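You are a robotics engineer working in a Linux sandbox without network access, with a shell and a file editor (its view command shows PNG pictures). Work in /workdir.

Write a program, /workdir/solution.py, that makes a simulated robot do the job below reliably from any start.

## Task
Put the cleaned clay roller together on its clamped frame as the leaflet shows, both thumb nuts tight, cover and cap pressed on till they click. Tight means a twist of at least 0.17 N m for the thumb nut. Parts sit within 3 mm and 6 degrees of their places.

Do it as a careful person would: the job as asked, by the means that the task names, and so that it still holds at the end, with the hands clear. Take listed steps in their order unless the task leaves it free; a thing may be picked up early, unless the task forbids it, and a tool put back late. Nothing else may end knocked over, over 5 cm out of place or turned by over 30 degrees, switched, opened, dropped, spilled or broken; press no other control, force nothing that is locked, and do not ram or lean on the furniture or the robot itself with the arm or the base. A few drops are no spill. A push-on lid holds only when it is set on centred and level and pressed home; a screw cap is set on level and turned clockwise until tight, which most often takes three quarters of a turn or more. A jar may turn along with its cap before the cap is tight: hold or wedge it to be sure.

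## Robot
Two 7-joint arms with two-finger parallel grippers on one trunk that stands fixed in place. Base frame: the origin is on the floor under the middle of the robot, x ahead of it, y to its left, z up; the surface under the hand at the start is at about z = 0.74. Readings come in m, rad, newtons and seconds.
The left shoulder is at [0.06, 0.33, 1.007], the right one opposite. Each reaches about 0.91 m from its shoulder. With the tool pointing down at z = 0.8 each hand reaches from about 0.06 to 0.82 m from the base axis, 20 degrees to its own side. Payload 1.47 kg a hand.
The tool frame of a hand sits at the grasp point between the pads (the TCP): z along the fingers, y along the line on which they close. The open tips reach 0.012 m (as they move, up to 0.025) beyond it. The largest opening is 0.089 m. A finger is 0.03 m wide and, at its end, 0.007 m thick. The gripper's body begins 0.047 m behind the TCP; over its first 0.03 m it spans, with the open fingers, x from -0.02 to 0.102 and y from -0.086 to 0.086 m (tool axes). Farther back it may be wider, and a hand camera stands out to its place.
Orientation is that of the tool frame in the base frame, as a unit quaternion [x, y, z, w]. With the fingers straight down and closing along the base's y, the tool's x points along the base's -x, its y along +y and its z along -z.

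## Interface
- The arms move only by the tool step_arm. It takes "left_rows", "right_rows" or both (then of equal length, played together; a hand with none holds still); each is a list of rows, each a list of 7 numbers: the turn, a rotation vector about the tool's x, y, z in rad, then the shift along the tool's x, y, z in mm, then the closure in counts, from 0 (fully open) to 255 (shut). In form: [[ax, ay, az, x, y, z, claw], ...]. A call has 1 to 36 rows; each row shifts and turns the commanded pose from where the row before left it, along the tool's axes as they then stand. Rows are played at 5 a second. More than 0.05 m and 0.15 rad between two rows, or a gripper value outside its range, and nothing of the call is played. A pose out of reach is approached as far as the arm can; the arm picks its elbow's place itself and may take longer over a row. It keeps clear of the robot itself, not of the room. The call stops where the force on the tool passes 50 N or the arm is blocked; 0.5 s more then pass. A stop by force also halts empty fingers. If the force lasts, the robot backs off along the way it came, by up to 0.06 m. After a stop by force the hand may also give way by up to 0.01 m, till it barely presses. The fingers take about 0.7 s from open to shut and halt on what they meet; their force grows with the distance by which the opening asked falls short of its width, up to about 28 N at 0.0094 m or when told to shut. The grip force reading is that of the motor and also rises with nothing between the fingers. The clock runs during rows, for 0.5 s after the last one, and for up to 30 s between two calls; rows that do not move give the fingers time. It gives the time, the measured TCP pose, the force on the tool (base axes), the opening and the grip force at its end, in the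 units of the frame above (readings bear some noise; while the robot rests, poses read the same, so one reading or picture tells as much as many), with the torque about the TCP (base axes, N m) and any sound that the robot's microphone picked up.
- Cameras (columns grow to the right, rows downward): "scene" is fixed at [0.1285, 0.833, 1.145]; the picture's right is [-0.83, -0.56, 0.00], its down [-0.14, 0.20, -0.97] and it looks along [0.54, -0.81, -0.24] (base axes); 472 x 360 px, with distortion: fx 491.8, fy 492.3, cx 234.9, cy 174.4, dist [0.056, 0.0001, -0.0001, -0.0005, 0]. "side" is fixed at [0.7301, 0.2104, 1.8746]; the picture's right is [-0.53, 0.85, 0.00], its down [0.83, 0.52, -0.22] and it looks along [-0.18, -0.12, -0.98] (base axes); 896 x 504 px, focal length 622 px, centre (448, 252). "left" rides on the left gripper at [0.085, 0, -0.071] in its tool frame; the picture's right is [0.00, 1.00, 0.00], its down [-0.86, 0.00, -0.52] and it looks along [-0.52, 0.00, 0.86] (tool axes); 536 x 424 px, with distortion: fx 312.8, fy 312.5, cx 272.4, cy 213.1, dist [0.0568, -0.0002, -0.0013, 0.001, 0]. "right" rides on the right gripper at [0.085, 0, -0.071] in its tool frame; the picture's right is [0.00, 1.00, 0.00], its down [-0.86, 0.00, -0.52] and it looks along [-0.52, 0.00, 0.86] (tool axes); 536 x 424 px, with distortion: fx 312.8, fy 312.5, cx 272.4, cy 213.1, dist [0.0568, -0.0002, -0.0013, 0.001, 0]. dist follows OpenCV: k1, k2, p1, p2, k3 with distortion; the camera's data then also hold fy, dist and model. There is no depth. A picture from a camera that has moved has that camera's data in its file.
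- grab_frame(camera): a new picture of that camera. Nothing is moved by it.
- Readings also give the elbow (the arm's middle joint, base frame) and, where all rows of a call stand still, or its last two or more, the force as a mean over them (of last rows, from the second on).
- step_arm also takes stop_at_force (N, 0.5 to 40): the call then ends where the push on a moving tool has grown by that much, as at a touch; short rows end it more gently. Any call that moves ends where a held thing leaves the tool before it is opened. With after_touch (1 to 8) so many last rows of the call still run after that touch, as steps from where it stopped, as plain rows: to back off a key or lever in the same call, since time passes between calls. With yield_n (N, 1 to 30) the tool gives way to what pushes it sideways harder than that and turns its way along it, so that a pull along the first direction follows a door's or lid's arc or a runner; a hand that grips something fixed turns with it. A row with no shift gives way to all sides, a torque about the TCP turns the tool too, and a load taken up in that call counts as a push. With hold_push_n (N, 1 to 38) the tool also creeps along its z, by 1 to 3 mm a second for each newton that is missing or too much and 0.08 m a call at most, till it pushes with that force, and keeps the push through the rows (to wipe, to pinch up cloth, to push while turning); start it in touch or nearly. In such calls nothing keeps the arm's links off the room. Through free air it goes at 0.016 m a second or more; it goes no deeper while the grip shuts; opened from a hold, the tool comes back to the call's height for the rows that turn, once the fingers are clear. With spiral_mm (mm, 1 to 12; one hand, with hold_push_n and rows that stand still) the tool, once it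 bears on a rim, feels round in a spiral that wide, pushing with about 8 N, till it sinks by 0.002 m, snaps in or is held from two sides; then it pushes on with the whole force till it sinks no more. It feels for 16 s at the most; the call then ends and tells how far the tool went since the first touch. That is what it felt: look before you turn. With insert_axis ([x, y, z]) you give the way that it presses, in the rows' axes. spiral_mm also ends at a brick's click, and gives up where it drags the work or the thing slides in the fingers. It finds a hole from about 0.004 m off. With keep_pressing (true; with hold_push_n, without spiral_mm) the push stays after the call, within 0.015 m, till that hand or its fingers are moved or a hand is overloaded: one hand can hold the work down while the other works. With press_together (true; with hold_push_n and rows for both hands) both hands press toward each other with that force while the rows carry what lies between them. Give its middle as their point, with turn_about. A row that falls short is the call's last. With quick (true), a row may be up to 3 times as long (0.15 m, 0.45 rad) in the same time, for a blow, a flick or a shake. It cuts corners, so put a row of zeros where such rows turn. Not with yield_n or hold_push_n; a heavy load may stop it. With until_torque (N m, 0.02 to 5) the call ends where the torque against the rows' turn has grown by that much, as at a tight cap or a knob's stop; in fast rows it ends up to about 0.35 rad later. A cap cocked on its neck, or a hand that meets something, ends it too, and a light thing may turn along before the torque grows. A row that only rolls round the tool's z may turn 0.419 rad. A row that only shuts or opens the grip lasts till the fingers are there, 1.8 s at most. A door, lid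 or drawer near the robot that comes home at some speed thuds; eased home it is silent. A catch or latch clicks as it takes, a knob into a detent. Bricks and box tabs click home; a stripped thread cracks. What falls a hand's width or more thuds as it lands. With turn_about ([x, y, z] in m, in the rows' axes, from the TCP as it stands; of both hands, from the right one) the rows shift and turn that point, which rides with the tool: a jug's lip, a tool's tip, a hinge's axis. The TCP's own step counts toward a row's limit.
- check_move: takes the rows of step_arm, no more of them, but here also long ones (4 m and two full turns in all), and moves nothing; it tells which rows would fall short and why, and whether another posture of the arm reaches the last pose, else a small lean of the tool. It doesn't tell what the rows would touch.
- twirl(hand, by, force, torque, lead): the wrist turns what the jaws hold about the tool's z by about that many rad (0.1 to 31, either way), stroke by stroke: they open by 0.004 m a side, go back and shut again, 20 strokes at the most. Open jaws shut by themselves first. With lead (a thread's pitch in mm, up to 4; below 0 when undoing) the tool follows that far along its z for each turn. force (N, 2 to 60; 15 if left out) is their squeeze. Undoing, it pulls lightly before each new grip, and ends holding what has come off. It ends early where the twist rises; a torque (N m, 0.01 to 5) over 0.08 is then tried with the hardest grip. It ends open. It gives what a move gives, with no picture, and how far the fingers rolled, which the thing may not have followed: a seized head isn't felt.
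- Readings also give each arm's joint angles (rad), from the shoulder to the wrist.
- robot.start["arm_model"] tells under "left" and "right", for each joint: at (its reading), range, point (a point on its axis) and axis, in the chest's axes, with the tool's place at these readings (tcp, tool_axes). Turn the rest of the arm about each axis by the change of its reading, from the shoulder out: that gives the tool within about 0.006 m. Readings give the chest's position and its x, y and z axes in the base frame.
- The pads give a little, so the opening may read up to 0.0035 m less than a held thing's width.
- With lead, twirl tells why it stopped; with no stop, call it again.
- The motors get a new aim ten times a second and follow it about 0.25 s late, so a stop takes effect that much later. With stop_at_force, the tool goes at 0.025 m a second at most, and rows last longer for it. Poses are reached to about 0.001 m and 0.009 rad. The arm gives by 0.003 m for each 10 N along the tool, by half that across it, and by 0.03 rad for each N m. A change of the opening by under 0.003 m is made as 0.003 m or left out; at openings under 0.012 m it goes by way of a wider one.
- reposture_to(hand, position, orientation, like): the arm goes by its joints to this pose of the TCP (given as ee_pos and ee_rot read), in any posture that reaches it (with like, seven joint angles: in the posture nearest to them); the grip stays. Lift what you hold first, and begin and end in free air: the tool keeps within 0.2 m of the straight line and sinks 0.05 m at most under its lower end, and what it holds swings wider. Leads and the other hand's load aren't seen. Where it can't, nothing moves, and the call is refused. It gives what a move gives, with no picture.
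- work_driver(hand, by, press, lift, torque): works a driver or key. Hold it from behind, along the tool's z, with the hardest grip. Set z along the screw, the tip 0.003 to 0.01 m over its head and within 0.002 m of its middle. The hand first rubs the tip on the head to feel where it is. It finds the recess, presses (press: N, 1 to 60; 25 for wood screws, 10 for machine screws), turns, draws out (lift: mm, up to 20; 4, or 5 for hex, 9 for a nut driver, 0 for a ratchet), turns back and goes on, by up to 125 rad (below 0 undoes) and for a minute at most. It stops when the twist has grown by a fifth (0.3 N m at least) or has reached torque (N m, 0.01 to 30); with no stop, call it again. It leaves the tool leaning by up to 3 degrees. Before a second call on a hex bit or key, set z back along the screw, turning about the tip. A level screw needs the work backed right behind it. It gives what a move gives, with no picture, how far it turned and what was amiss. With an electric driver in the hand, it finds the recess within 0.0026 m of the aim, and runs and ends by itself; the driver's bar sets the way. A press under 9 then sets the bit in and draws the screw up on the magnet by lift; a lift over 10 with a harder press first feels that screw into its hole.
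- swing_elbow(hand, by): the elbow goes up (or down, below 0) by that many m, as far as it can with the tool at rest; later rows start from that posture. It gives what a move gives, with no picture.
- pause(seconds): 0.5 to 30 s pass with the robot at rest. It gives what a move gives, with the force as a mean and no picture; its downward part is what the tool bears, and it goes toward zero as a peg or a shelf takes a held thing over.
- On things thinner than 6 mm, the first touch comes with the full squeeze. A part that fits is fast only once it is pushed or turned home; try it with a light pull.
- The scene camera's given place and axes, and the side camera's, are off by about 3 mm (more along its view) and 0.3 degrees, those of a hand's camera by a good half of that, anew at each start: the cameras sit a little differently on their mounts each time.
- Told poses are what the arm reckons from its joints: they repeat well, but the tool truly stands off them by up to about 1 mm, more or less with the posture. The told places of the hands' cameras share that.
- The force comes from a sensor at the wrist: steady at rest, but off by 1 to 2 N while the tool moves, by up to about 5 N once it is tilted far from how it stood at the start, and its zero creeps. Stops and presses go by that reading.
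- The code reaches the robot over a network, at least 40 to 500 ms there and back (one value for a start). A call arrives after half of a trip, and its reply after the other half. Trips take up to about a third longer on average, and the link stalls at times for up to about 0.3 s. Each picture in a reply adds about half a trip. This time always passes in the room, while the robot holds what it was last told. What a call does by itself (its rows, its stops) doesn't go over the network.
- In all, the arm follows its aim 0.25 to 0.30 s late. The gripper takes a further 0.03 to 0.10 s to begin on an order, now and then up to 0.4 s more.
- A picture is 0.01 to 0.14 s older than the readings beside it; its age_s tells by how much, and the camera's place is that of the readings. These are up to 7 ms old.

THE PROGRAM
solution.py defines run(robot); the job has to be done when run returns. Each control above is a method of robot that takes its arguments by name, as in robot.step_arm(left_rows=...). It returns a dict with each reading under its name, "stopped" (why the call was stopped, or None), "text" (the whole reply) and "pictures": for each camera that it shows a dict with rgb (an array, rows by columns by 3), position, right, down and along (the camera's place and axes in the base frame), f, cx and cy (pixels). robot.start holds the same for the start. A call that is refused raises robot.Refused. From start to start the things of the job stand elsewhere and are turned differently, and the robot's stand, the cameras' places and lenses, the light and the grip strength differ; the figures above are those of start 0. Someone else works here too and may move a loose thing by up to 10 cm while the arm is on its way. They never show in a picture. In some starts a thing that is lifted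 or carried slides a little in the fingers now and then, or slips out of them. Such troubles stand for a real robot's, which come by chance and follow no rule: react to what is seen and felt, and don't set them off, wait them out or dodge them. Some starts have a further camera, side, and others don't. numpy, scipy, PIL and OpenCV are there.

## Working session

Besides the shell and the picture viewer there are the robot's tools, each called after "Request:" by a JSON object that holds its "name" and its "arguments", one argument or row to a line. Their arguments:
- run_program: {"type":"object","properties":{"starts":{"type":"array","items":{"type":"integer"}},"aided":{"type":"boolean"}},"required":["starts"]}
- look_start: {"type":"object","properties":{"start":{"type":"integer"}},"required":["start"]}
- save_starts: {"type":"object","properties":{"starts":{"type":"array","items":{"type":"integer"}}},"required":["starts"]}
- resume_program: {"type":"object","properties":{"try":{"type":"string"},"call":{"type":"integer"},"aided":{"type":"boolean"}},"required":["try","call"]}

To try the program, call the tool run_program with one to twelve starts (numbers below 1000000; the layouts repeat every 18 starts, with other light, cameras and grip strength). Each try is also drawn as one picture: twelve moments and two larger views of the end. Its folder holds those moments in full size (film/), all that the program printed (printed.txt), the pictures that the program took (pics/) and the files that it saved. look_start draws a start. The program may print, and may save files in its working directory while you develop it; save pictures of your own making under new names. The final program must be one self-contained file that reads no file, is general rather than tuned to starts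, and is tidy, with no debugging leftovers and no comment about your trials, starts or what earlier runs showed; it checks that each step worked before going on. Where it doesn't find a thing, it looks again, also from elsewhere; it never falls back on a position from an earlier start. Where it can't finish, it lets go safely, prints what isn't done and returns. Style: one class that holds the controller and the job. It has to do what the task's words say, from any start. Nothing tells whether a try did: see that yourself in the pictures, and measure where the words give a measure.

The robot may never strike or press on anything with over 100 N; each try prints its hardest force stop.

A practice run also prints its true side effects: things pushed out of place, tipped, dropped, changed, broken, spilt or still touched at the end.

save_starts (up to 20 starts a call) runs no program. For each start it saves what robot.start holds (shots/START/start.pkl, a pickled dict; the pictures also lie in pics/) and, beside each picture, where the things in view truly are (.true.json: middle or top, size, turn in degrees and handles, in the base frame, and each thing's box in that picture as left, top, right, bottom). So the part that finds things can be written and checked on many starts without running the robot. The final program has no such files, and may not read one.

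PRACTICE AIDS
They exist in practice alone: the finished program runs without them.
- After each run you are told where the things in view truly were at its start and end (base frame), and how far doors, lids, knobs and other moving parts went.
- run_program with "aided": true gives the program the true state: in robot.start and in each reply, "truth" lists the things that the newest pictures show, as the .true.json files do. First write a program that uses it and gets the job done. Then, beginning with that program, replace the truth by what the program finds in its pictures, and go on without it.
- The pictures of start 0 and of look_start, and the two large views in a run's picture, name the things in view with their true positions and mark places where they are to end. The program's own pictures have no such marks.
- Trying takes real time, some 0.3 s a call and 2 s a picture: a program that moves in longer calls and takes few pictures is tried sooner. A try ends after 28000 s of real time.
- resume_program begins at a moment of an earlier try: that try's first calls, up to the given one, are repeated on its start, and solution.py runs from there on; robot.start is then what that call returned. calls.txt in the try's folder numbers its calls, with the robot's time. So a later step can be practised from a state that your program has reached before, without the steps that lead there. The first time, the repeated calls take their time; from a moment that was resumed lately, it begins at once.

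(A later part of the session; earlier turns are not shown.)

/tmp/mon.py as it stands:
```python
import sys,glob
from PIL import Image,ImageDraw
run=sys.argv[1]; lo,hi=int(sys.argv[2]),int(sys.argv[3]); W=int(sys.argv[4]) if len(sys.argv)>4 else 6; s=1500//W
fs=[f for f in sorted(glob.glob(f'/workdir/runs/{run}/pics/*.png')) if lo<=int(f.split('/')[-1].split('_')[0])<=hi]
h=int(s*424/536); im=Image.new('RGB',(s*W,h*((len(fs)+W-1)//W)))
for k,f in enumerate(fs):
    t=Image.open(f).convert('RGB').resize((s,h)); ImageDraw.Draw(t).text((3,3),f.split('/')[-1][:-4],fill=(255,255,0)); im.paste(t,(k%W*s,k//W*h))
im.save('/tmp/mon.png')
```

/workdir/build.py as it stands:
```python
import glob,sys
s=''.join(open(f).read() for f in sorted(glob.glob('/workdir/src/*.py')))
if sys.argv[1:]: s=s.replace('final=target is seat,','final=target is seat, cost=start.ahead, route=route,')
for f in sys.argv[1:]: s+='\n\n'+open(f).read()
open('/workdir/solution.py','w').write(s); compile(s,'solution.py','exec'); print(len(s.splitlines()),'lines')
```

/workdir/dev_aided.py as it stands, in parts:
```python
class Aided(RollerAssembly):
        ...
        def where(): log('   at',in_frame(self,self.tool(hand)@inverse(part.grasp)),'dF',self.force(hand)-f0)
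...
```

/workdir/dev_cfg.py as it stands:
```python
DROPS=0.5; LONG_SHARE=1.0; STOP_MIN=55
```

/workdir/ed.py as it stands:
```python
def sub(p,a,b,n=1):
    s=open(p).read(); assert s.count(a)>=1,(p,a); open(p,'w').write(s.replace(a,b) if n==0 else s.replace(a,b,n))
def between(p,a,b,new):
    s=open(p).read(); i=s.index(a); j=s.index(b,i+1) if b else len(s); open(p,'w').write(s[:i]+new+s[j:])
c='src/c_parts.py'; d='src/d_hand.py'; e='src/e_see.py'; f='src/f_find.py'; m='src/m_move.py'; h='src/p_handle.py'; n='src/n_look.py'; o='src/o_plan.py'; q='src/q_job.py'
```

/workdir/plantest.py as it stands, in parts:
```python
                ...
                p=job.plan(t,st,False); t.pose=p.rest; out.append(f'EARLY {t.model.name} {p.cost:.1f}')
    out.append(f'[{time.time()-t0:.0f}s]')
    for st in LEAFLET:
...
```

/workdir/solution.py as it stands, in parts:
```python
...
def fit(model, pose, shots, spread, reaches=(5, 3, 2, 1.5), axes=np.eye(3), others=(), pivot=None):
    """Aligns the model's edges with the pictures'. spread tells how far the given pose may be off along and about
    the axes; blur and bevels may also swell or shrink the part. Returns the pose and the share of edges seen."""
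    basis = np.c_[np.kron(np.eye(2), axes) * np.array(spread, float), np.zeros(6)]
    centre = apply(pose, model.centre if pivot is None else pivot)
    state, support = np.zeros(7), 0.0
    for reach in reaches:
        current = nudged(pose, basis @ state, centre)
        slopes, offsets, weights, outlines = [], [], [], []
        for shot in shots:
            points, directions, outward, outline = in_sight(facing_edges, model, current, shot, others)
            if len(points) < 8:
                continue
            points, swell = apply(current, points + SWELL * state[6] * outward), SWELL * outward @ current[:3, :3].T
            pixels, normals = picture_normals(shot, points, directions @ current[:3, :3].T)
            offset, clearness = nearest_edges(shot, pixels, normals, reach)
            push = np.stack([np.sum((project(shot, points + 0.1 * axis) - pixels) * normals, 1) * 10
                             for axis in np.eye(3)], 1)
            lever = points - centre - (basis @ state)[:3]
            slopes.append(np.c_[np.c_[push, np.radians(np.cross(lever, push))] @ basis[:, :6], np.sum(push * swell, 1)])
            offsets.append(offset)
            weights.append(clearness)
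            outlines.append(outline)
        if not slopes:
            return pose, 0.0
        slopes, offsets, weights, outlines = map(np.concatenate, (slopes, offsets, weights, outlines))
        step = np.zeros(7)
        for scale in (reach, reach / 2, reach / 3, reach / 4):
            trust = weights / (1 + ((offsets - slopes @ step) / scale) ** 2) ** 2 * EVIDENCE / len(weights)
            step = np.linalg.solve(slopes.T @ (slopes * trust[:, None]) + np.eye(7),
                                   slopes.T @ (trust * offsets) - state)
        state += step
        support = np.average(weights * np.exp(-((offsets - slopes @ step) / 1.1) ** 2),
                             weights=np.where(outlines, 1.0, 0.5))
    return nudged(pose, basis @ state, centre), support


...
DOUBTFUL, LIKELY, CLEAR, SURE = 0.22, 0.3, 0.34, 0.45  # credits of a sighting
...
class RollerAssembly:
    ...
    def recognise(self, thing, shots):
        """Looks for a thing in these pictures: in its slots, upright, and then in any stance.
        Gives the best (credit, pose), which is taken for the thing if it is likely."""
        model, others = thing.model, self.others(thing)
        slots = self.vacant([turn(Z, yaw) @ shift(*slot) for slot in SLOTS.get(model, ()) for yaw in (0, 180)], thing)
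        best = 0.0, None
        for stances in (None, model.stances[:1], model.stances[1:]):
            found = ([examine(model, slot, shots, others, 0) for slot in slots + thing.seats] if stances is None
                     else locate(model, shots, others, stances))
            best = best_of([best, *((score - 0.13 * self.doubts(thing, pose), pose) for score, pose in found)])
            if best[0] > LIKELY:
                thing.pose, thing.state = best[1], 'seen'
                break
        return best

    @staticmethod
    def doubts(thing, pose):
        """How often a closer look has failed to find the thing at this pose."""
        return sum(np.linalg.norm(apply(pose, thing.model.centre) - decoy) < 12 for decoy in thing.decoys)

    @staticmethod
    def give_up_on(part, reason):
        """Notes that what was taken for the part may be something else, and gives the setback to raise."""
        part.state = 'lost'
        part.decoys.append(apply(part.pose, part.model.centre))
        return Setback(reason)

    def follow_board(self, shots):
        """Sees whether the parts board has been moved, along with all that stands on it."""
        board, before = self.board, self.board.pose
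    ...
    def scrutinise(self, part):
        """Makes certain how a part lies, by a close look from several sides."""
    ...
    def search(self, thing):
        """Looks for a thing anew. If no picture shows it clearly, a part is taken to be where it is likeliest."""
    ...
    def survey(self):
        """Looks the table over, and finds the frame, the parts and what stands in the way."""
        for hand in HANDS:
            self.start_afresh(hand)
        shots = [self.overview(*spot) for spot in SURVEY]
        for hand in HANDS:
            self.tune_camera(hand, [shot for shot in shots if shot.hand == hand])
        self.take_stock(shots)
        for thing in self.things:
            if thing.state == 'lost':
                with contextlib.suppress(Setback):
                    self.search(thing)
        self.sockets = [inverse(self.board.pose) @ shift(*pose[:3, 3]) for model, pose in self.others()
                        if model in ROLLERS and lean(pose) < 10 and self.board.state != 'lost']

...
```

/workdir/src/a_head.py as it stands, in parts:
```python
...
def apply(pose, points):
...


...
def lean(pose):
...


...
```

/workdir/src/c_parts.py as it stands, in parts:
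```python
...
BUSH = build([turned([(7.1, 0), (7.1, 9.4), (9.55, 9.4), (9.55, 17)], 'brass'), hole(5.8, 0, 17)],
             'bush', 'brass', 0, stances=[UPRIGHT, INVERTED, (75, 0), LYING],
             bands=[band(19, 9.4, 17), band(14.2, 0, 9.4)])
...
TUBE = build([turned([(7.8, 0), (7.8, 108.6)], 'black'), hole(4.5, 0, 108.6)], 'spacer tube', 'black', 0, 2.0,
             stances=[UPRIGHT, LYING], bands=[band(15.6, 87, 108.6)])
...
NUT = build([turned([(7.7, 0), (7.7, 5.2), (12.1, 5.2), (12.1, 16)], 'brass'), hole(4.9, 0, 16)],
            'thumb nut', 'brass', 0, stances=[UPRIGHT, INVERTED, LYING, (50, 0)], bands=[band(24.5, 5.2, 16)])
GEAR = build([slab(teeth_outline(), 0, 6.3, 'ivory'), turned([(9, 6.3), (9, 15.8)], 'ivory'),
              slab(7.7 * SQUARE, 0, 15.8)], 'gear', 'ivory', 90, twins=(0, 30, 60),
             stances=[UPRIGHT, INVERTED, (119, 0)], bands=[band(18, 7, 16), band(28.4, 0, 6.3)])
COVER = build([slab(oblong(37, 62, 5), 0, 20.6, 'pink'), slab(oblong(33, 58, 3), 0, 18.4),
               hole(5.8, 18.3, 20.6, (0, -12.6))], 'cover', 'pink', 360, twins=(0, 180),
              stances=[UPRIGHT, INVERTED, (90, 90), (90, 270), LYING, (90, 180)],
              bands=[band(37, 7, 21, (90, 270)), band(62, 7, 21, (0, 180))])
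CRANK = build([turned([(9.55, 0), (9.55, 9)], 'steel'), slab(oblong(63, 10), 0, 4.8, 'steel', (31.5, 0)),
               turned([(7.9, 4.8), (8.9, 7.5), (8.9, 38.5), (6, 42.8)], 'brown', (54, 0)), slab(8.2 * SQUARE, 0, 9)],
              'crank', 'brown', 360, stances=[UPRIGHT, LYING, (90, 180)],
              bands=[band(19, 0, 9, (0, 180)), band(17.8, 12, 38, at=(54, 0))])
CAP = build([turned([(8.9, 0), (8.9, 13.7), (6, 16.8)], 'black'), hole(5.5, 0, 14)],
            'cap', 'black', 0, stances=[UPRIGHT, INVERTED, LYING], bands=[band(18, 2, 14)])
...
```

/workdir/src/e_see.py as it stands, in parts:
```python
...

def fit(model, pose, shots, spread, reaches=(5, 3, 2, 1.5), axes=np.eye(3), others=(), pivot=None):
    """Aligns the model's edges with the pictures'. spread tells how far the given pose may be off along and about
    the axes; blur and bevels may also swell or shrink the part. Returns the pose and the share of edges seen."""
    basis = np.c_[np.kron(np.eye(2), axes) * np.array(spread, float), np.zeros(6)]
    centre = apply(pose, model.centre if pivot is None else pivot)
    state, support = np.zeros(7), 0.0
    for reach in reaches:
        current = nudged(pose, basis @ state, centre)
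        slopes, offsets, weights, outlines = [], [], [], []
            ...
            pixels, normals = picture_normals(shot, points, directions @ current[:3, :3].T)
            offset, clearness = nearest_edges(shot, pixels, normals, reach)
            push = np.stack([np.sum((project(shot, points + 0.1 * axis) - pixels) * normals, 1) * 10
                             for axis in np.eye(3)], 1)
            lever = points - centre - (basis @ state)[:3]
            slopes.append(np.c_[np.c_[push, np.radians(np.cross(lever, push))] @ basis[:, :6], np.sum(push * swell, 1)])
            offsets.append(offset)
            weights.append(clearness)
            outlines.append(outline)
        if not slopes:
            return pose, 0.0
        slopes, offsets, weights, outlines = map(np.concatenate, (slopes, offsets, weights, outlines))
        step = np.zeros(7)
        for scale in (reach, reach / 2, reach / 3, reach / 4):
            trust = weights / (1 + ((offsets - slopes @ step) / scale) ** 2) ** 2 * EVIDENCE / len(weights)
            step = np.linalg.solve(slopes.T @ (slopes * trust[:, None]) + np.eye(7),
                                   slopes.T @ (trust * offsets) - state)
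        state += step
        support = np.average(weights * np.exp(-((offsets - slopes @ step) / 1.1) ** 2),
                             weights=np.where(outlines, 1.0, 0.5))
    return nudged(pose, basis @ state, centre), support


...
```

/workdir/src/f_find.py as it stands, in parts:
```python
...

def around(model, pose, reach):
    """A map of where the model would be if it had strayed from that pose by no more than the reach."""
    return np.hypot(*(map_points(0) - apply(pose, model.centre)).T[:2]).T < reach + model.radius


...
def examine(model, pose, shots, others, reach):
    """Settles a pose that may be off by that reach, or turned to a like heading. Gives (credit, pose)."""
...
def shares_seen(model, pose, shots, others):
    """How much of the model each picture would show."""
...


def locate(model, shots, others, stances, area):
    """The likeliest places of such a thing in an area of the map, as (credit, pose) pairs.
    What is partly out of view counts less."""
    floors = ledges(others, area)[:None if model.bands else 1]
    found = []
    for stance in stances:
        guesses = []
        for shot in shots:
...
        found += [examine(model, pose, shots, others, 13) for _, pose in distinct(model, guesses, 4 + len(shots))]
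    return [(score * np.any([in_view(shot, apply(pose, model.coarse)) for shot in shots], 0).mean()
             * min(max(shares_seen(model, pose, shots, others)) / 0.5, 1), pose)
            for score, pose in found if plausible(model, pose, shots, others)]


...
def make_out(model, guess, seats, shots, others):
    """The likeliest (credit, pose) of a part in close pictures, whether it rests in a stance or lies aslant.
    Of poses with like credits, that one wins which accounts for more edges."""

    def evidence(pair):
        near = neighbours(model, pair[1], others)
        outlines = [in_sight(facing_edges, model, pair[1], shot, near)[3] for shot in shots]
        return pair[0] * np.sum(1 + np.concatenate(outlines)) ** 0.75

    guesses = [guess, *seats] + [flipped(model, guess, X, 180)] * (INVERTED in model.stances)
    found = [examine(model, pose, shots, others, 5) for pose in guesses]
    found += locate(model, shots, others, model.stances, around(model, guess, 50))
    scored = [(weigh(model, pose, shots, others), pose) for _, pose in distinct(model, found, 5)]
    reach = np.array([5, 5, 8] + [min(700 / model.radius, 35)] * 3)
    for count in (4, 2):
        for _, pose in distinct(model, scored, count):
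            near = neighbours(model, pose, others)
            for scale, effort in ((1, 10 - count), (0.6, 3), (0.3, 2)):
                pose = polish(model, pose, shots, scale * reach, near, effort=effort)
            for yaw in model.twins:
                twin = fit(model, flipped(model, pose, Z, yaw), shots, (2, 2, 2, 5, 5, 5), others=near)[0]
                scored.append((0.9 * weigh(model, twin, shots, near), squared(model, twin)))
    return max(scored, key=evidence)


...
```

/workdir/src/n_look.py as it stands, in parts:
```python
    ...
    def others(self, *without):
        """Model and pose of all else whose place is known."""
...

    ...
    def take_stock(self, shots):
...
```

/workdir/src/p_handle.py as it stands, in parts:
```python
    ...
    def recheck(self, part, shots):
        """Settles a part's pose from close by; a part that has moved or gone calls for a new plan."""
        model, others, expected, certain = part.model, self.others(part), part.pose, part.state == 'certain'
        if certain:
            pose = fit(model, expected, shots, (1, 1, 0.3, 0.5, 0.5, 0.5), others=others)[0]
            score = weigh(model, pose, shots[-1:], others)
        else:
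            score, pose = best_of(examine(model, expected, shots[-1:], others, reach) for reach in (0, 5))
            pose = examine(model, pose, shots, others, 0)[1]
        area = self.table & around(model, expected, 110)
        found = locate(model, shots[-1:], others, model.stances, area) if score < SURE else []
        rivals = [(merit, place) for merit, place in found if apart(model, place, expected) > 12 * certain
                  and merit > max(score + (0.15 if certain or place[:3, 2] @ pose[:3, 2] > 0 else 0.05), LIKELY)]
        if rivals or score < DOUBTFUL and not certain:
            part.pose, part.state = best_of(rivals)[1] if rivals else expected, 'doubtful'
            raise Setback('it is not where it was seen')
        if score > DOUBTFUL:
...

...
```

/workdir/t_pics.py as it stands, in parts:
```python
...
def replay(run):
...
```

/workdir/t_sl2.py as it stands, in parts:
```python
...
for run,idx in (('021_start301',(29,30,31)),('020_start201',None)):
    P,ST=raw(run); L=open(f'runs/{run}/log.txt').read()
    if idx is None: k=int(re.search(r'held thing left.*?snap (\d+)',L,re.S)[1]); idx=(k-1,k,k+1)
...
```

View /tmp/mon.png

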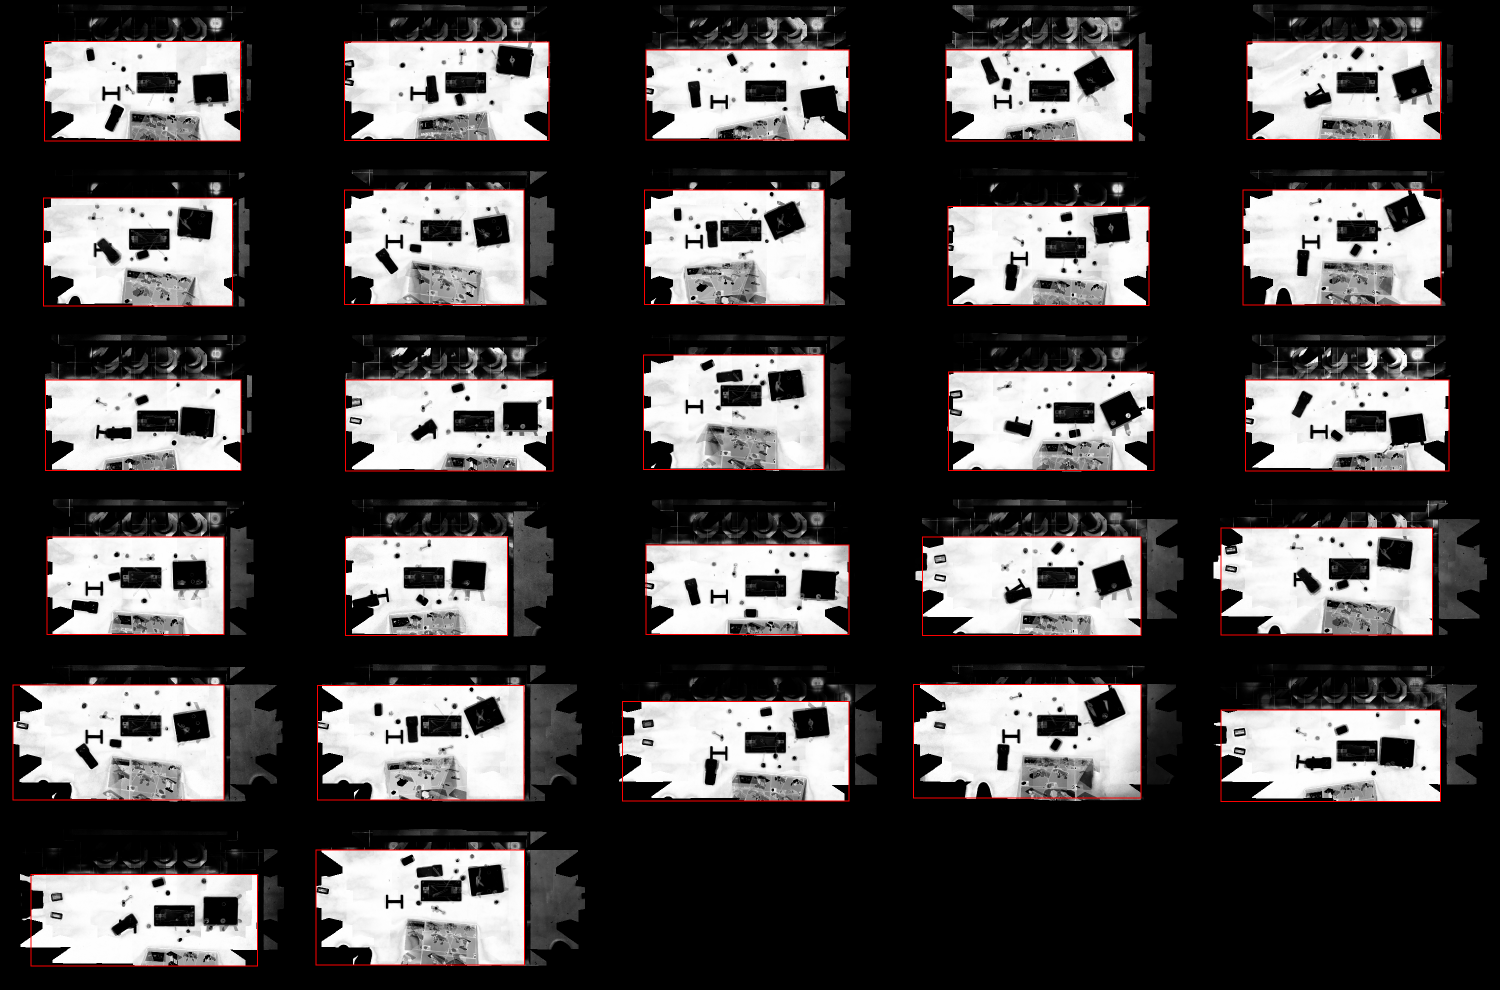

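```bash
cd /workdir && cat > /tmp/e2.py <<'E'
from ed import *
sub(f,'def around(model','def vicinity(model'); sub(f,'around(model, guess, 50)','vicinity(model, guess, 50)'); sub(h,'around(model, expected','vicinity(model, expected')
sub(f,'4 + len(shots)','5 + len(shots)')
sub(e,'outlines.append(outline)','outlines.append(np.where(outline, 1.0, 0.5) / (crowd(pixels) if PILE[0] else 1))')
sub(e,'weights=np.where(outlines, 1.0, 0.5))','weights=outlines)')
sub(e,'def fit(model','''PILE = [0]


def crowd(pixels):
    """How many of these pixels fall together with each."""
    _, owner, counts = np.unique(np.rint(pixels / PILE[0]) @ (1, 4096), return_inverse=True, return_counts=True)
    return counts[owner]


def fit(model''')
E
python3 /tmp/e2.py; cat > t_fp.py <<'E'
from t_pics import *
import dev
for run in sys.argv[1:]:
    job,S,shot=replay(run); job.take_stock(S); others=job.others(); 
    if any(t.state=='lost' for t in job.things): print('LOST',[t.model.name for t in job.things if t.state=='lost'])
    for m in (GEAR,NUT,BUSH,CAP,COVER,CRANK,TUBE):
        F=[]
        for ks in ((3,4),(5,6),(7,8)):
            sh=[S[k] for k in ks]; PILE[0]=0; F+=[(sc,p,sh) for sc,p in locate(m,sh,others,m.stances,job.table)]
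        F=sorted(F,key=lambda x:-x[0])[:3]; t=[t for t in job.things if t.model is m][0]; row=[]
        sh=[max(S,key=lambda s:shares_seen(m,t.pose,[s],job.others(t))[0])]
        for pile in (0,1.5,2.5):
            PILE[0]=pile; row.append(f'{examine(m,t.pose,sh,job.others(t),0)[0]:.2f}/{max([examine(m,p,s,others,0)[0]*min(sc/max(x,1e-3),1) for (sc,p,s),x in zip(F,base)] if pile else (base:=[examine(m,p,s,others,0)[0] for sc,p,s in F]) and [F[0][0]],default=0) if F else 0:.2f}')
        PILE[0]=0; print(run[-3:],m.name.ljust(12),*row,(apply(F[0][1],m.centre).round(),round(lean(F[0][1]))) if F else '',flush=True)
E
export OMP_NUM_THREADS=1 PYTHONPATH=.:$PYTHONPATH; python3 t_fp.py 023_start40{0,1,2,3} > /tmp/s0.txt 2>&1 & python3 t_fp.py 023_start40{4,5,6,7} > /tmp/s1.txt 2>&1; wait; sort -k2,2 -s /tmp/s0.txt /tmp/s1.txt | sed 's/array//'
```

```text
400 bush         0.60/0.37 0.60/0.26 0.58/0.27 (([812., -58., 750.]), 65)
401 bush         0.70/0.25 0.68/0.25 0.72/0.27 (([734., -32., 748.]), 0)
402 bush         0.53/0.26 0.52/0.21 0.54/0.21 (([ 560., -295.,  750.]), 69)
403 bush         0.52/0.17 0.50/0.14 0.52/0.14 (([ 563., -341.,  749.]), 75)
404 bush         0.57/0.31 0.58/0.22 0.59/0.24 (([788.,  66., 749.]), 72)
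405 bush         0.75/0.27 0.74/0.20 0.75/0.21 (([684.,  39., 750.]), 58)
406 bush         0.58/0.30 0.58/0.23 0.60/0.23 (([834.,  26., 750.]), 65)
407 bush         0.61/0.39 0.61/0.18 0.62/0.19 (([844.,  26., 750.]), 63)
400 cap          0.74/0.37 0.74/0.28 0.76/0.27 (([ 340., -345.,  750.]), 80)
401 cap          0.71/0.23 0.72/0.24 0.72/0.23 (([546.,  76., 779.]), 95)
402 cap          0.66/0.39 0.65/0.31 0.65/0.31 (([ 230., -278.,  749.]), 90)
403 cap          0.70/0.30 0.69/0.29 0.70/0.29 (([498.,  22., 779.]), 80)
404 cap          0.75/0.30 0.75/0.25 0.75/0.24 (([ 339., -262.,  750.]), 103)
405 cap          0.72/0.35 0.73/0.28 0.72/0.28 (([241., 102., 749.]), 90)
406 cap          0.80/0.31 0.79/0.26 0.80/0.27 (([ 730., -267.,  750.]), 80)
407 cap          0.71/0.30 0.72/0.28 0.72/0.28 (([ 387., -506.,  750.]), 84)
400 cover        0.69/0.17 0.69/0.17 0.70/0.16 (([413.,  58., 773.]), 84)
401 cover        0.58/0.30 0.59/0.25 0.61/0.25 (([630., -59., 771.]), 91)
402 cover        0.65/0.34 0.64/0.17 0.65/0.18 (([ 603., -216.,  772.]), 90)
403 cover        0.60/0.27 0.60/0.25 0.60/0.25 (([ 396., -432.,  772.]), 94)
404 cover        0.64/0.24 0.65/0.18 0.66/0.18 (([425.,  88., 772.]), 90)
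405 cover        0.53/0.22 0.51/0.18 0.53/0.18 (([619.,  35., 773.]), 89)
406 cover        0.61/0.22 0.61/0.19 0.61/0.19 (([534., -66., 773.]), 93)
407 cover        0.62/0.21 0.64/0.26 0.64/0.26 (([452.,  40., 762.]), 92)
400 crank        0.60/0.32 0.60/0.26 0.59/0.25 (([604., -56., 767.]), 81)
401 crank        0.64/0.38 0.61/0.36 0.62/0.35 (([540.,  99., 764.]), 90)
402 crank        0.61/0.43 0.59/0.30 0.59/0.28 (([566., 232., 765.]), 86)
403 crank        0.59/0.34 0.57/0.25 0.57/0.27 (([515., 199., 767.]), 80)
404 crank        0.57/0.34 0.54/0.27 0.54/0.27 (([603., -14., 769.]), 74)
405 crank        0.58/0.26 0.56/0.21 0.57/0.22 (([540.,   3., 766.]), 77)
406 crank        0.56/0.36 0.57/0.29 0.57/0.30 (([653., 141., 761.]), 96)
407 crank        0.59/0.36 0.57/0.29 0.57/0.27 (([652.,  37., 768.]), 66)
400 gear         0.39/0.27 0.42/0.24 0.40/0.26 (([811., -35., 752.]), 120)
401 gear         0.56/0.21 0.59/0.20 0.57/0.20 (([737.,  11., 748.]), 180)
402 gear         0.52/0.25 0.53/0.22 0.54/0.19 (([ 703., -220.,  752.]), 114)
403 gear         0.56/0.24 0.58/0.21 0.56/0.23 (([688.,  19., 753.]), 112)
404 gear         0.52/0.29 0.55/0.29 0.54/0.28 (([776., -61., 753.]), 108)
405 gear         0.57/0.26 0.60/0.27 0.59/0.28 (([698., 237., 752.]), 120)
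406 gear         0.52/0.33 0.58/0.25 0.56/0.26 (([835.,  29., 752.]), 116)
407 gear         0.52/0.32 0.56/0.31 0.55/0.31 (([ 644., -562.,  748.]), 0)
400 spacer tube  0.73/0.33 0.73/0.31 0.73/0.32 (([ 342., -299.,  755.]), 81)
401 spacer tube  0.73/0.43 0.73/0.38 0.73/0.38 (([ 292., -317.,  752.]), 95)
402 spacer tube  0.77/0.43 0.76/0.40 0.77/0.39 (([244., -63., 752.]), 93)
403 spacer tube  0.73/0.32 0.73/0.33 0.73/0.34 (([ 248., -169.,  756.]), 99)
404 spacer tube  0.67/0.33 0.67/0.38 0.66/0.39 (([467., 258., 766.]), 83)
405 spacer tube  0.59/0.45 0.58/0.41 0.58/0.40 (([241., -59., 751.]), 87)
406 spacer tube  0.72/0.24 0.72/0.22 0.73/0.21 (([391., 166., 751.]), 93)
407 spacer tube  0.76/0.31 0.76/0.21 0.76/0.22 (([ 388., -471.,  751.]), 89)
400 thumb nut    0.82/0.20 0.82/0.22 0.82/0.19 (([814., -55., 752.]), 88)
401 thumb nut    0.65/0.19 0.66/0.16 0.66/0.15 (([735., -28., 748.]), 0)
402 thumb nut    0.63/0.20 0.65/0.20 0.65/0.21 (([927., 202., 752.]), 82)
403 thumb nut    0.63/0.19 0.65/0.18 0.65/0.16 (([684.,  13., 748.]), 0)
404 thumb nut    0.72/0.31 0.70/0.29 0.71/0.28 (([ 599., -599.,  748.]), 0)
405 thumb nut    0.65/0.31 0.65/0.28 0.64/0.27 (([683.,   3., 753.]), 95)
406 thumb nut    0.67/0.38 0.66/0.29 0.67/0.29 (([ 856., -115.,  752.]), 59)
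407 thumb nut    0.59/0.32 0.56/0.28 0.59/0.28 (([ 532., -576.,  753.]), 100)
```

```bash
cd /workdir && diff -r src_bak023 src | cut -c1-170; cmp solution.py final_023.txt && echo "solution.py = build of batch 023"
```

```text
diff -r src_bak023/e_see.py src/e_see.py
138a139,147
> PILE = [0]
> 
> 
> def crowd(pixels):
>     """How many of these pixels fall together with each."""
>     _, owner, counts = np.unique(np.rint(pixels / PILE[0]) @ (1, 4096), return_inverse=True, return_counts=True)
>     return counts[owner]
> 
> 
161c170
<             outlines.append(outline)
---
>             outlines.append(np.where(outline, 1.0, 0.5) / (crowd(pixels) if PILE[0] else 1))
172c181
<                              weights=np.where(outlines, 1.0, 0.5))
---
>                              weights=outlines)
diff -r src_bak023/f_find.py src/f_find.py
86a87,91
> def map_points(z):
>     x, y = (np.indices(MAP_SHAPE) + 0.5) * MAP_CELL + np.reshape(MAP_CORNER, (2, 1, 1))
>     return np.dstack([x, y, np.full(MAP_SHAPE, z)])
> 
> 
95,96c100,112
< def ledges(others):
<     """Heights over the table at which a thing may stand, each with a map of where it can."""
---
> def vicinity(model, pose, reach):
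>     """A map of where the model would be if it had strayed from that pose by no more than the reach."""
>     return np.hypot(*(map_points(0) - apply(pose, model.centre)).T[:2]).T < reach + model.radius
> 
> 
> def table_top(likenesses):
>     """A map of the rectangle that holds all the wide patches which look like the table."""
>     wide = cv2.morphologyEx(np.uint8(likenesses > 0.55), cv2.MORPH_OPEN, np.ones((25, 25)))
>     return cv2.rectangle(np.zeros(MAP_SHAPE, np.uint8), cv2.boundingRect(wide), 1, cv2.FILLED) > 0
> 
> 
> def ledges(others, area):
>     """Heights over the table at which a thing may stand, each with a map of where in that area it can."""
98c114,115
<     return [(level, cv2.dilate(np.uint8(np.abs(heights - level) < 3), np.ones((7, 7))) > 0) for level in LEDGES]
---
>     return [(level, area & (cv2.dilate(np.uint8(np.abs(heights - level) < 3), np.ones((7, 7))) > 0))
>             for level in LEDGES]
114c131
< def open_spots(shot, pixels, z, floors, others, area):
---
> def open_spots(shot, pixels, z, floors, others):
121,122c138
<     middle, radius = area or (shot.pose[:3, 3], 700)
<     spots = spots[np.hypot(*(spots - middle).T[:2]) < radius]
---
>     spots = spots[np.hypot(*(spots - shot.pose[:3, 3]).T[:2]) < 700]
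132c148
< def streaks(model, shot, floors, others, area):
---
> def streaks(model, shot, floors, others):
137c153
<     spots = open_spots(shot, pixels[glint > 0.25], TABLE + 17, floors, others, area)
---
>     spots = open_spots(shot, pixels[glint > 0.25], TABLE + 17, floors, others)
156c172
< def sweep(model, stance, shot, floors, others, area):
---
> def sweep(model, stance, shot, floors, others):
167c183
<     spots = open_spots(shot, pixels, anchor[2], floors, others, area)
---
>     spots = open_spots(shot, pixels, anchor[2], floors, others)
318,321c334,337
< def locate(model, shots, others, stances, area=None):
<     """The likeliest places of such a thing as (credit, pose) pairs; what is partly out of view counts less.
<     An area (middle, radius) narrows the search."""
<     floors = ledges(others)[:None if model.bands else 1]
---
> def locate(model, shots, others, stances, area):
>     """The likeliest places of such a thing in an area of the map, as (credit, pose) pairs.
>     What is partly out of view counts less."""
>     floors = ledges(others, area)[:None if model.bands else 1]
326,328c342,344
<             guesses += (streaks(model, shot, floors, others, area) if model in ROLLERS
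<                         else sweep(model, resting(model, stance), shot, floors, others, area))
<         found += [examine(model, pose, shots, others, 13) for _, pose in distinct(model, guesses, 6)]
---
>             guesses += (streaks(model, shot, floors, others) if model in ROLLERS
>                         else sweep(model, resting(model, stance), shot, floors, others))
>         found += [examine(model, pose, shots, others, 13) for _, pose in distinct(model, guesses, 5 + len(shots))]
354c370
<     found += locate(model, shots, others, model.stances, (apply(guess, model.centre), 50 + model.radius))
---
>     found += locate(model, shots, others, model.stances, vicinity(model, guess, 50))
372,376d387
< 
< 
< def map_points(z):
<     x, y = (np.indices(MAP_SHAPE) + 0.5) * MAP_CELL + np.reshape(MAP_CORNER, (2, 1, 1))
<     return np.dstack([x, y, np.full(MAP_SHAPE, z)])
diff -r src_bak023/m_move.py src/m_move.py
22c22,23
<         self.clutter, self.bare = np.zeros((0, 3)), np.zeros(MAP_SHAPE, np.uint8)
---
>         self.table, self.bare = np.ones(MAP_SHAPE, bool), np.zeros(MAP_SHAPE, bool)  # maps
>         self.clutter = np.zeros((0, 3))  # points on things that have no model
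diff -r src_bak023/n_look.py src/n_look.py
52c52
<                      else locate(model, shots, others, stances))
---
>                      else locate(model, shots, others, stances, self.table))
171a172,173
>         table, paper, wood = material_maps(shots, TABLE + 2, ('table', 'paper', 'wood'))
>         self.table = table_top(table)
178d179
<         table, paper, wood = material_maps(shots, TABLE + 2, ('table', 'paper', 'wood'))
187,188c188,189
<         self.bare = cv2.medianBlur(np.uint8(table > 0.55) | known, 5)
<         inland = cv2.morphologyEx(self.bare, cv2.MORPH_CLOSE, np.ones((41, 41)))
---
>         self.bare = self.table & (cv2.medianBlur(np.uint8(table > 0.55) | known, 5) > 0)
>         inland = cv2.morphologyEx(np.uint8(self.bare), cv2.MORPH_CLOSE, np.ones((41, 41)))
diff -r src_bak023/p_handle.py src/p_handle.py
13c13
<         area = apply(expected, model.centre), 110 + model.radius
---
>         area = self.table & vicinity(model, expected, 110)
solution.py = build of batch 023
```

```bash
cd /workdir && cat > /tmp/e3.py <<'E'
from ed import *
between(e,'PILE = [0]','def fit(model','''def crowd(pixels):
    """How many of these pixels fall together with each, as they do on edges that are seen end on."""
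    _, owners, counts = np.unique(np.rint(pixels / 1.5) @ (1, 4096), return_inverse=True, return_counts=True)
    return counts[owners]


''')
sub(e,'outlines.append(np.where(outline, 1.0, 0.5) / (crowd(pixels) if PILE[0] else 1))','votes.append(np.where(outline, 1.0, 0.5) / crowd(pixels))')
sub(e,'slopes, offsets, weights, outlines = [], [], [], []','slopes, offsets, weights, votes = [], [], [], []')
sub(e,'slopes, offsets, weights, outlines = map(np.concatenate, (slopes, offsets, weights, outlines))','slopes, offsets, weights, votes = map(np.concatenate, (slopes, offsets, weights, votes))')
sub(e,'''1.1) ** 2),
                             weights=outlines)''','1.1) ** 2), weights=votes)')
sub(n,'''Gives the best (credit, pose), which is taken for the thing if it is likely."""''','''Gives the best (credit, pose), which is taken for the thing if it convinces."""''')
sub(n,'''            if best[0] > LIKELY:
                thing.pose, thing.state = best[1], 'seen'
''','''            if self.convinces(thing, best[0]):
                thing.pose, thing.state = best[1], 'seen'
''')
sub(n,'''    @staticmethod
    def doubts(''','''    @staticmethod
    def convinces(thing, score):
        """Whether a sighting is good enough to stop looking; each false one has raised the bar."""
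        return score > min(LIKELY + 0.04 * len(thing.decoys), SURE)

    @staticmethod
    def doubts(''')
sub(n,'''            if best[0] > LIKELY:
                break
        else:
            thing.hunts += 1
''','''            if self.convinces(thing, best[0]):
                break
        if best[0] <= LIKELY:
            thing.hunts += 1
''')
sub(n,'''        for thing in self.things:
            if thing.state == 'lost':
                with contextlib.suppress(Setback):
                    self.search(thing)
''','''        for thing in 2 * self.things:
            if thing.state == 'lost':
                with contextlib.suppress(Setback):
                    self.search(thing)
                    if thing.state == 'doubtful':
                        self.scrutinise(thing)
''')
E
export OMP_NUM_THREADS=1 PYTHONPATH=.:$PYTHONPATH; python3 /tmp/e3.py && python3 build.py && python3 t_lint.py && cp final_023.txt solution.py
cat t_scr.py | head -50; echo ----; cat t_rc.py | head -40
```

```text
2017 lines
unused top ['run']
unused methods ['__init__']
unused methods []
unused methods ['__init__']
unused fields set()
unread attrs set()
long []
from dev import *
import time,sys
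_cache={}
def raw(run):
    if run not in _cache:
        _cache.clear(); _cache[run]=(pickle.load(open(f'/workdir/runs/{run}/shots.pkl','rb')),pickle.load(open(f'/workdir/runs/{run}/states.pkl','rb')))
    return _cache[run]
MODELS={m.name:m for m in (FRAME,BOARD,SHEET,*[s.model for s in LEAFLET])}
def shots_of(run,idx,st):
    P=raw(run)[0]; out=[]
    for i in idx:
        p=P[i]; h=p['hand']
        bias=np.median([told_cam(q)[:3,3]-(told_tool(q['st'],h)@CAMERA_MOUNT)[:3,3] for q in P[:40] if q['hand']==h],0)
        tool=shift(*-bias)@told_cam(p)@inverse(CAMERA_MOUNT); s=make_shot(p,tool,p['st'][h+'_opening']*1000); s.pose=tool@st['mounts'][h]; s.hand=h; s.raw=p['rgb']; s.truth=p.get('truth')
        s.grey=commonest_shade(shades_of(sample(s.rgb,pixel_grid(s,6))),st['greys'][h]); out.append(s)
    return out
def case(run,adv):
    P,ST=raw(run); st=ST[adv]; end=ST[adv+1]['shot'] if adv+1<len(ST) else len(P)
    name,pose,state=st['things'][st['part']]
    others=[(MODELS[n],p) for k,(n,p,s) in enumerate(st['things']) if k!=st['part'] and s not in('lost','held')]
    return Record(model=MODELS[name],pose=pose,state=state,others=others,idx=list(range(st['shot'],end)),st=st,after=ST[min(adv+1,len(ST)-1)]['things'][st['part']][1],seat=st['things'][0][1]@LEAFLET[st['step']].seat)
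----
from t_scr import *
for run in sys.argv[1:]:
    out=[]
    for adv in range(len(raw(run)[1])):
        c=case(run,adv)
        if c.state!='seen' or len(c.idx)<1 or lean(c.pose)>20: continue
        S=shots_of(run,c.idx[:2],c.st); pose=c.pose; txt=c.model.name.split()[-1][:4]
        for k in (1,2):
            if k>len(S): break
            sc,pose=best_of(examine(c.model,pose,S[k-1:k],c.others,r) for r in (0,5)); pose=examine(c.model,pose,S[:k],c.others,0)[1]
            T=truths(S[k-1],c.model)
            if not T: continue
            t=min(T,key=lambda t:np.linalg.norm(np.array(t['centre'])*1000-apply(pose,c.model.centre))); e=np.linalg.norm((np.array(t['centre'])*1000-apply(pose,c.model.centre))[:2]); a=abs(wrapped(heading(pose)-t['yaw'],c.model.symmetry)) if c.model.symmetry else 0
            txt+=f' {sc*100:.0f}'+(f'(d{e:.1f})' if e>1.9 else '')+(f'(a{a:.0f})' if a>2.5 else '')
        out.append(txt)
    print(run,*out,sep=' | ',flush=True)
```

```bash
cd /workdir && export OMP_NUM_THREADS=1 PYTHONPATH=.:$PYTHONPATH; cat > t_surv.py <<'E'
from t_pics import *
for run in sys.argv[1:]:
    t0=time.time(); job,S,shot=replay(run); rec=job.recognise; out=[]
    def spy(t,shots):
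        r=rec(t,shots); out.append(f'{t.model.name.split()[0 if "roller" in t.model.name else -1][:4]}{100*r[0]:.0f}'+('' if r[1] is None or lean(r[1])<10 else f'(t{lean(r[1]):.0f})')+('LOST' if t.state=='lost' else '')); return r
    job.recognise=spy; job.take_stock(S); print(run[-8:],*out,f'{time.time()-t0:.0f}s',flush=True)
E
(python3 t_surv.py 023_start40{0,1,2,3,4,5,6,7,8} > /tmp/s0.txt 2>&1; python3 t_stock.py 0 1 2 3 >> /tmp/s0.txt 2>&1) & timeout 570 python3 t_stock.py 4 5 6 7 8 9 10 11 12 13 14 15 16 17 > /tmp/s1.txt 2>&1; wait; cat /tmp/s0.txt /tmp/s1.txt | cut -c1-220
```

```text
Still running in the background as job /tmp/bash_jobs.1000/a983f74d668b (pid 9886).
```

```bash
cat /tmp/bash_jobs.1000/a983f74d668b/stdout
```

```text
start400 fram59 boar62 long51 plat52 shor57 tube73 tube70 cran48 cove47 gear41 gear39 nut70 nut66 bush60 bush42 cap77 60s
start401 fram47 boar43 long54 plat53 shor51 tube73 tube61 cran59 cove37 gear58 gear54 nut71 nut66 bush54 bush45 cap74 59s
start402 fram52 boar46 long57 plat66 shor55 tube69 tube67 cran54 cove66 gear51 gear49 nut64 nut53 bush58 bush47 cap67 60s
start403 fram57 boar60 long54 plat58 shor58 tube72 tube69 cran52 cove67 gear52 gear48 nut59 nut55 bush51 bush30 cap69 59s
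start404 fram65 boar54 long59 plat48 shor50 tube70 tube67 cran51 cove60 gear54 gear50 nut62 nut52 bush59 bush58 cap69 53s
start405 fram51 boar56 long53 plat58 shor61 tube76 tube55 cran55 cove51 gear59 gear41 nut65 nut47 bush63 bush55 cap69 57s
start406 fram62 boar60 long52 plat54 shor54 tube69 tube67 cran56 cove52 gear56 gear54 nut69 nut59 bush63 bush62 cap57 51s
start407 fram54 boar56 long48 plat61 shor50 tube69 tube65 cran54 cove56 gear55 gear46 nut62 nut60 bush56 bush45 cap66 49s
start408 fram57 boar48 long51 plat58 shor54 tube77 tube74 cran52 cove66 gear57 gear45 nut65 nut60 bush57 bush54 cap69 59s
0 board64 bush62 bush60 long54 short49 tube68 tube60 plate59 nut63 nut53 gear40 gear40 cover59 crank52 cap67 leaf [186.  39.] -95 323 46
1 board67 bush58 bush56 long59 short52 tube69 tube65 plate50(t14) nut63 nut62 gear52 gear52 cover62 crank57 cap76 leaf [192. -70.] -84 224 48
2 board68 bush55 bush55 long50 short45 tube70 tube70 plate59 nut60 nut58 gear52 gear48 cover63 crank53 cap73 leaf [181. -87.] -79 298 44
3 board55 bush57 bush54 long52 short50 tube72 tube65 plate58 nut59 nut57 gear54 gear54 cover52 crank53 cap71 leaf [197. -54.] -82 280 52
4 board73 bush55 bush54 long52 short63 tube74 tube64 plate57 nut77 nut63 gear50 gear42 cover60 crank51 cap73 leaf [218.  -9.] -93 125 52
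5 board48 bush54 bush52 long50 short55 tube72 tube70 plate49(t8) nut67 nut57 gear48 gear48 cover60 crank51 cap75 leaf [196.  66.] -97 113 53
6 board45 bush55 bush51 long55 short51 tube70 tube66 plate69 nut64 nut45 gear46 gear46 cover59 crank52 cap62 leaf [205.  36.] -97 450 52
7 board61 bush53 bush35 long58 short51 tube64 tube58 plate57 nut61 nut45 gear52 gear50 cover67 crank52 cap65 leaf [ 195. -133.] -85 429 49
8 board57 bush55 bush43 long58 short51 tube65 tube59 plate48(t4) nut58 nut44 gear55 gear41 cover63 crank46 cap61 leaf [193.  27.] -95 315 44
9 board68 bush66 bush57 long58 short62 tube70 tube55 plate63 nut62 nut55 gear60 gear49 cover64 crank54 cap74 leaf [187.   1.] -93 731 48
10 board60 bush60 bush58 long53 short53 tube70 tube63 plate51(t7) nut69 nut60 gear53 gear48 cover66 crank47 cap68 leaf [ 204. -108.] -82 148 46
11 board68 bush53 bush52 long46 short46 tube69 tube69 plate62 nut64 nut55 gear56 gear38 cover47 crank54 cap58 leaf [208.  50.] -95 44 43
12 board59 bush52 bush50 long54 short59 tube72 tube70 plate50 nut55 nut49 gear51 gear46(a29) cover62 crank46 cap62 leaf [185.   8.] -96 579 53
13 board74 bush64 bush61 long58 short52 tube63 tube57 plate59 nut52 nut48 gear64 gear50 cover61 crank55 cap54 leaf [169.  17.] -90 50 46
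14 board65 bush60 bush46 long56 short41 tube68 tube63 plate65 nut62 nut59 gear48 gear46 cover61 crank57 cap68 leaf [189.  27.] -87 306 51
```

```bash
cd /workdir && grep -h -A7 "recheck it is not where" runs/020_*/log.txt | grep -E "=====|scrutiny" | cut -c1-110 | head -30; for r in runs/020_*; do awk '/^===== /{c=$3} /!! recheck/{printf "%s %s; ", FILENAME, c}' $r/log.txt 2>/dev/null; done | sed 's/runs\/020_start//g; s/\/log.txt//g'; echo; ls runs/023_start404/pics/*.png | wc -l; ls runs/023_start404/pics/*.png | sed 's/.*pics\///; s/.png//' | tail -45 | tr '\n' ' '
```

```text
===== 1 bush doubtful t 169.3 adv 2 04:50
===== 8 thumb nut doubtful t 664.7 adv 9 05:00
===== 7 thumb nut doubtful t 598.0 adv 10 04:58
201 bush; 203 thumb; 204 gear; 206 thumb; 
93
254_right 261_left 263_left 272_left 278_left 287_left 289_left 297_left 301_left 315_left 320_left 322_left 333_left 337_left 350_left 354_left 356_left 363_left 367_left 373_left 377_left 379_left 384_right 389_right 392_right 398_left 400_left 412_left 416_left 421_left 425_left 427_left 432_left 436_left 447_left 453_right 455_right 460_right 464_right 473_right 479_left 481_left 487_left 491_left 498_left 
```

```bash
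cd /workdir && python3 /tmp/mon.py 023_start404 373 436 5
```

```text
(no output)
```

View /tmp/mon.png

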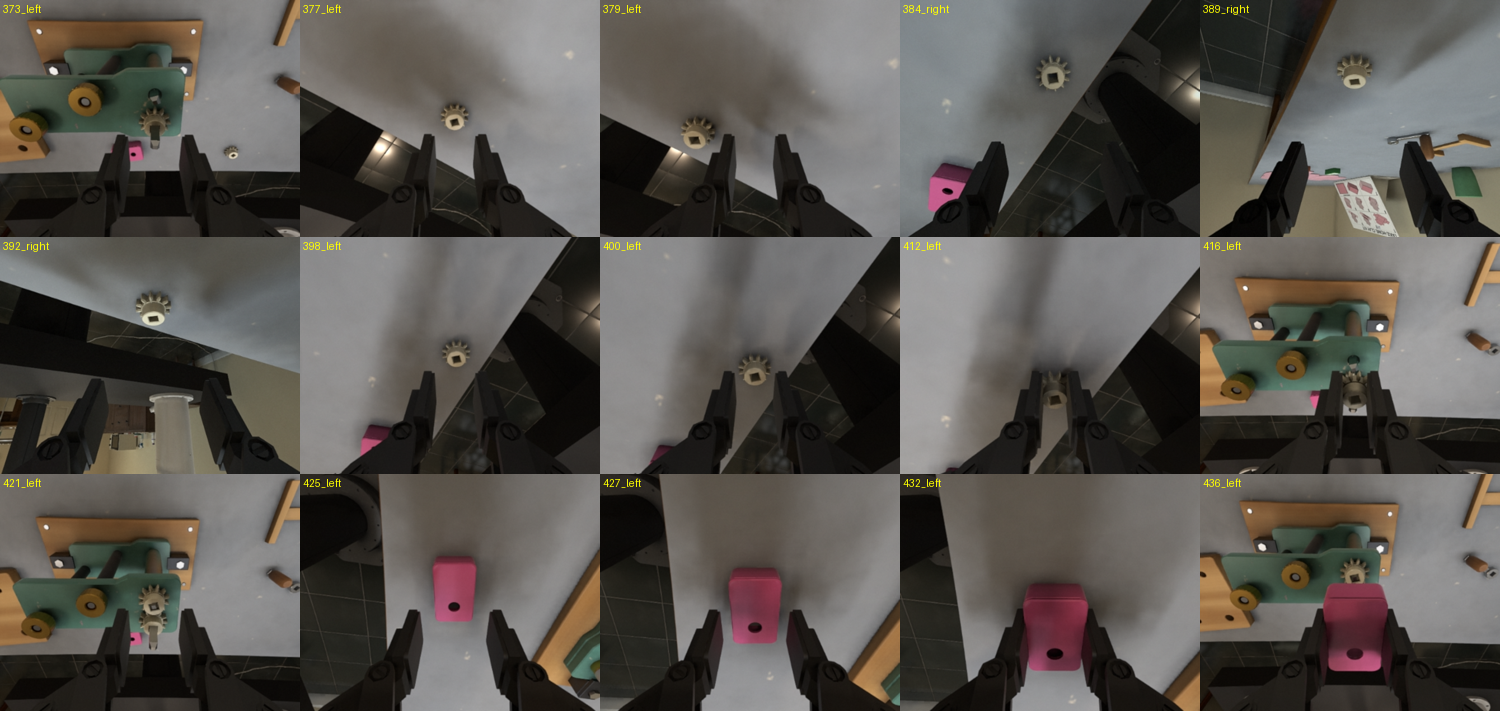

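```bash
cd /workdir && echo "DROPS=0.5; LONG_SHARE=0.0; STOP_MIN=75" > dev_cfg.py && python3 build.py dev_base.py dev_cfg.py dev_log.py && rm -rf src_bak024 && cp -r src src_bak024
```

```text
2146 lines
```

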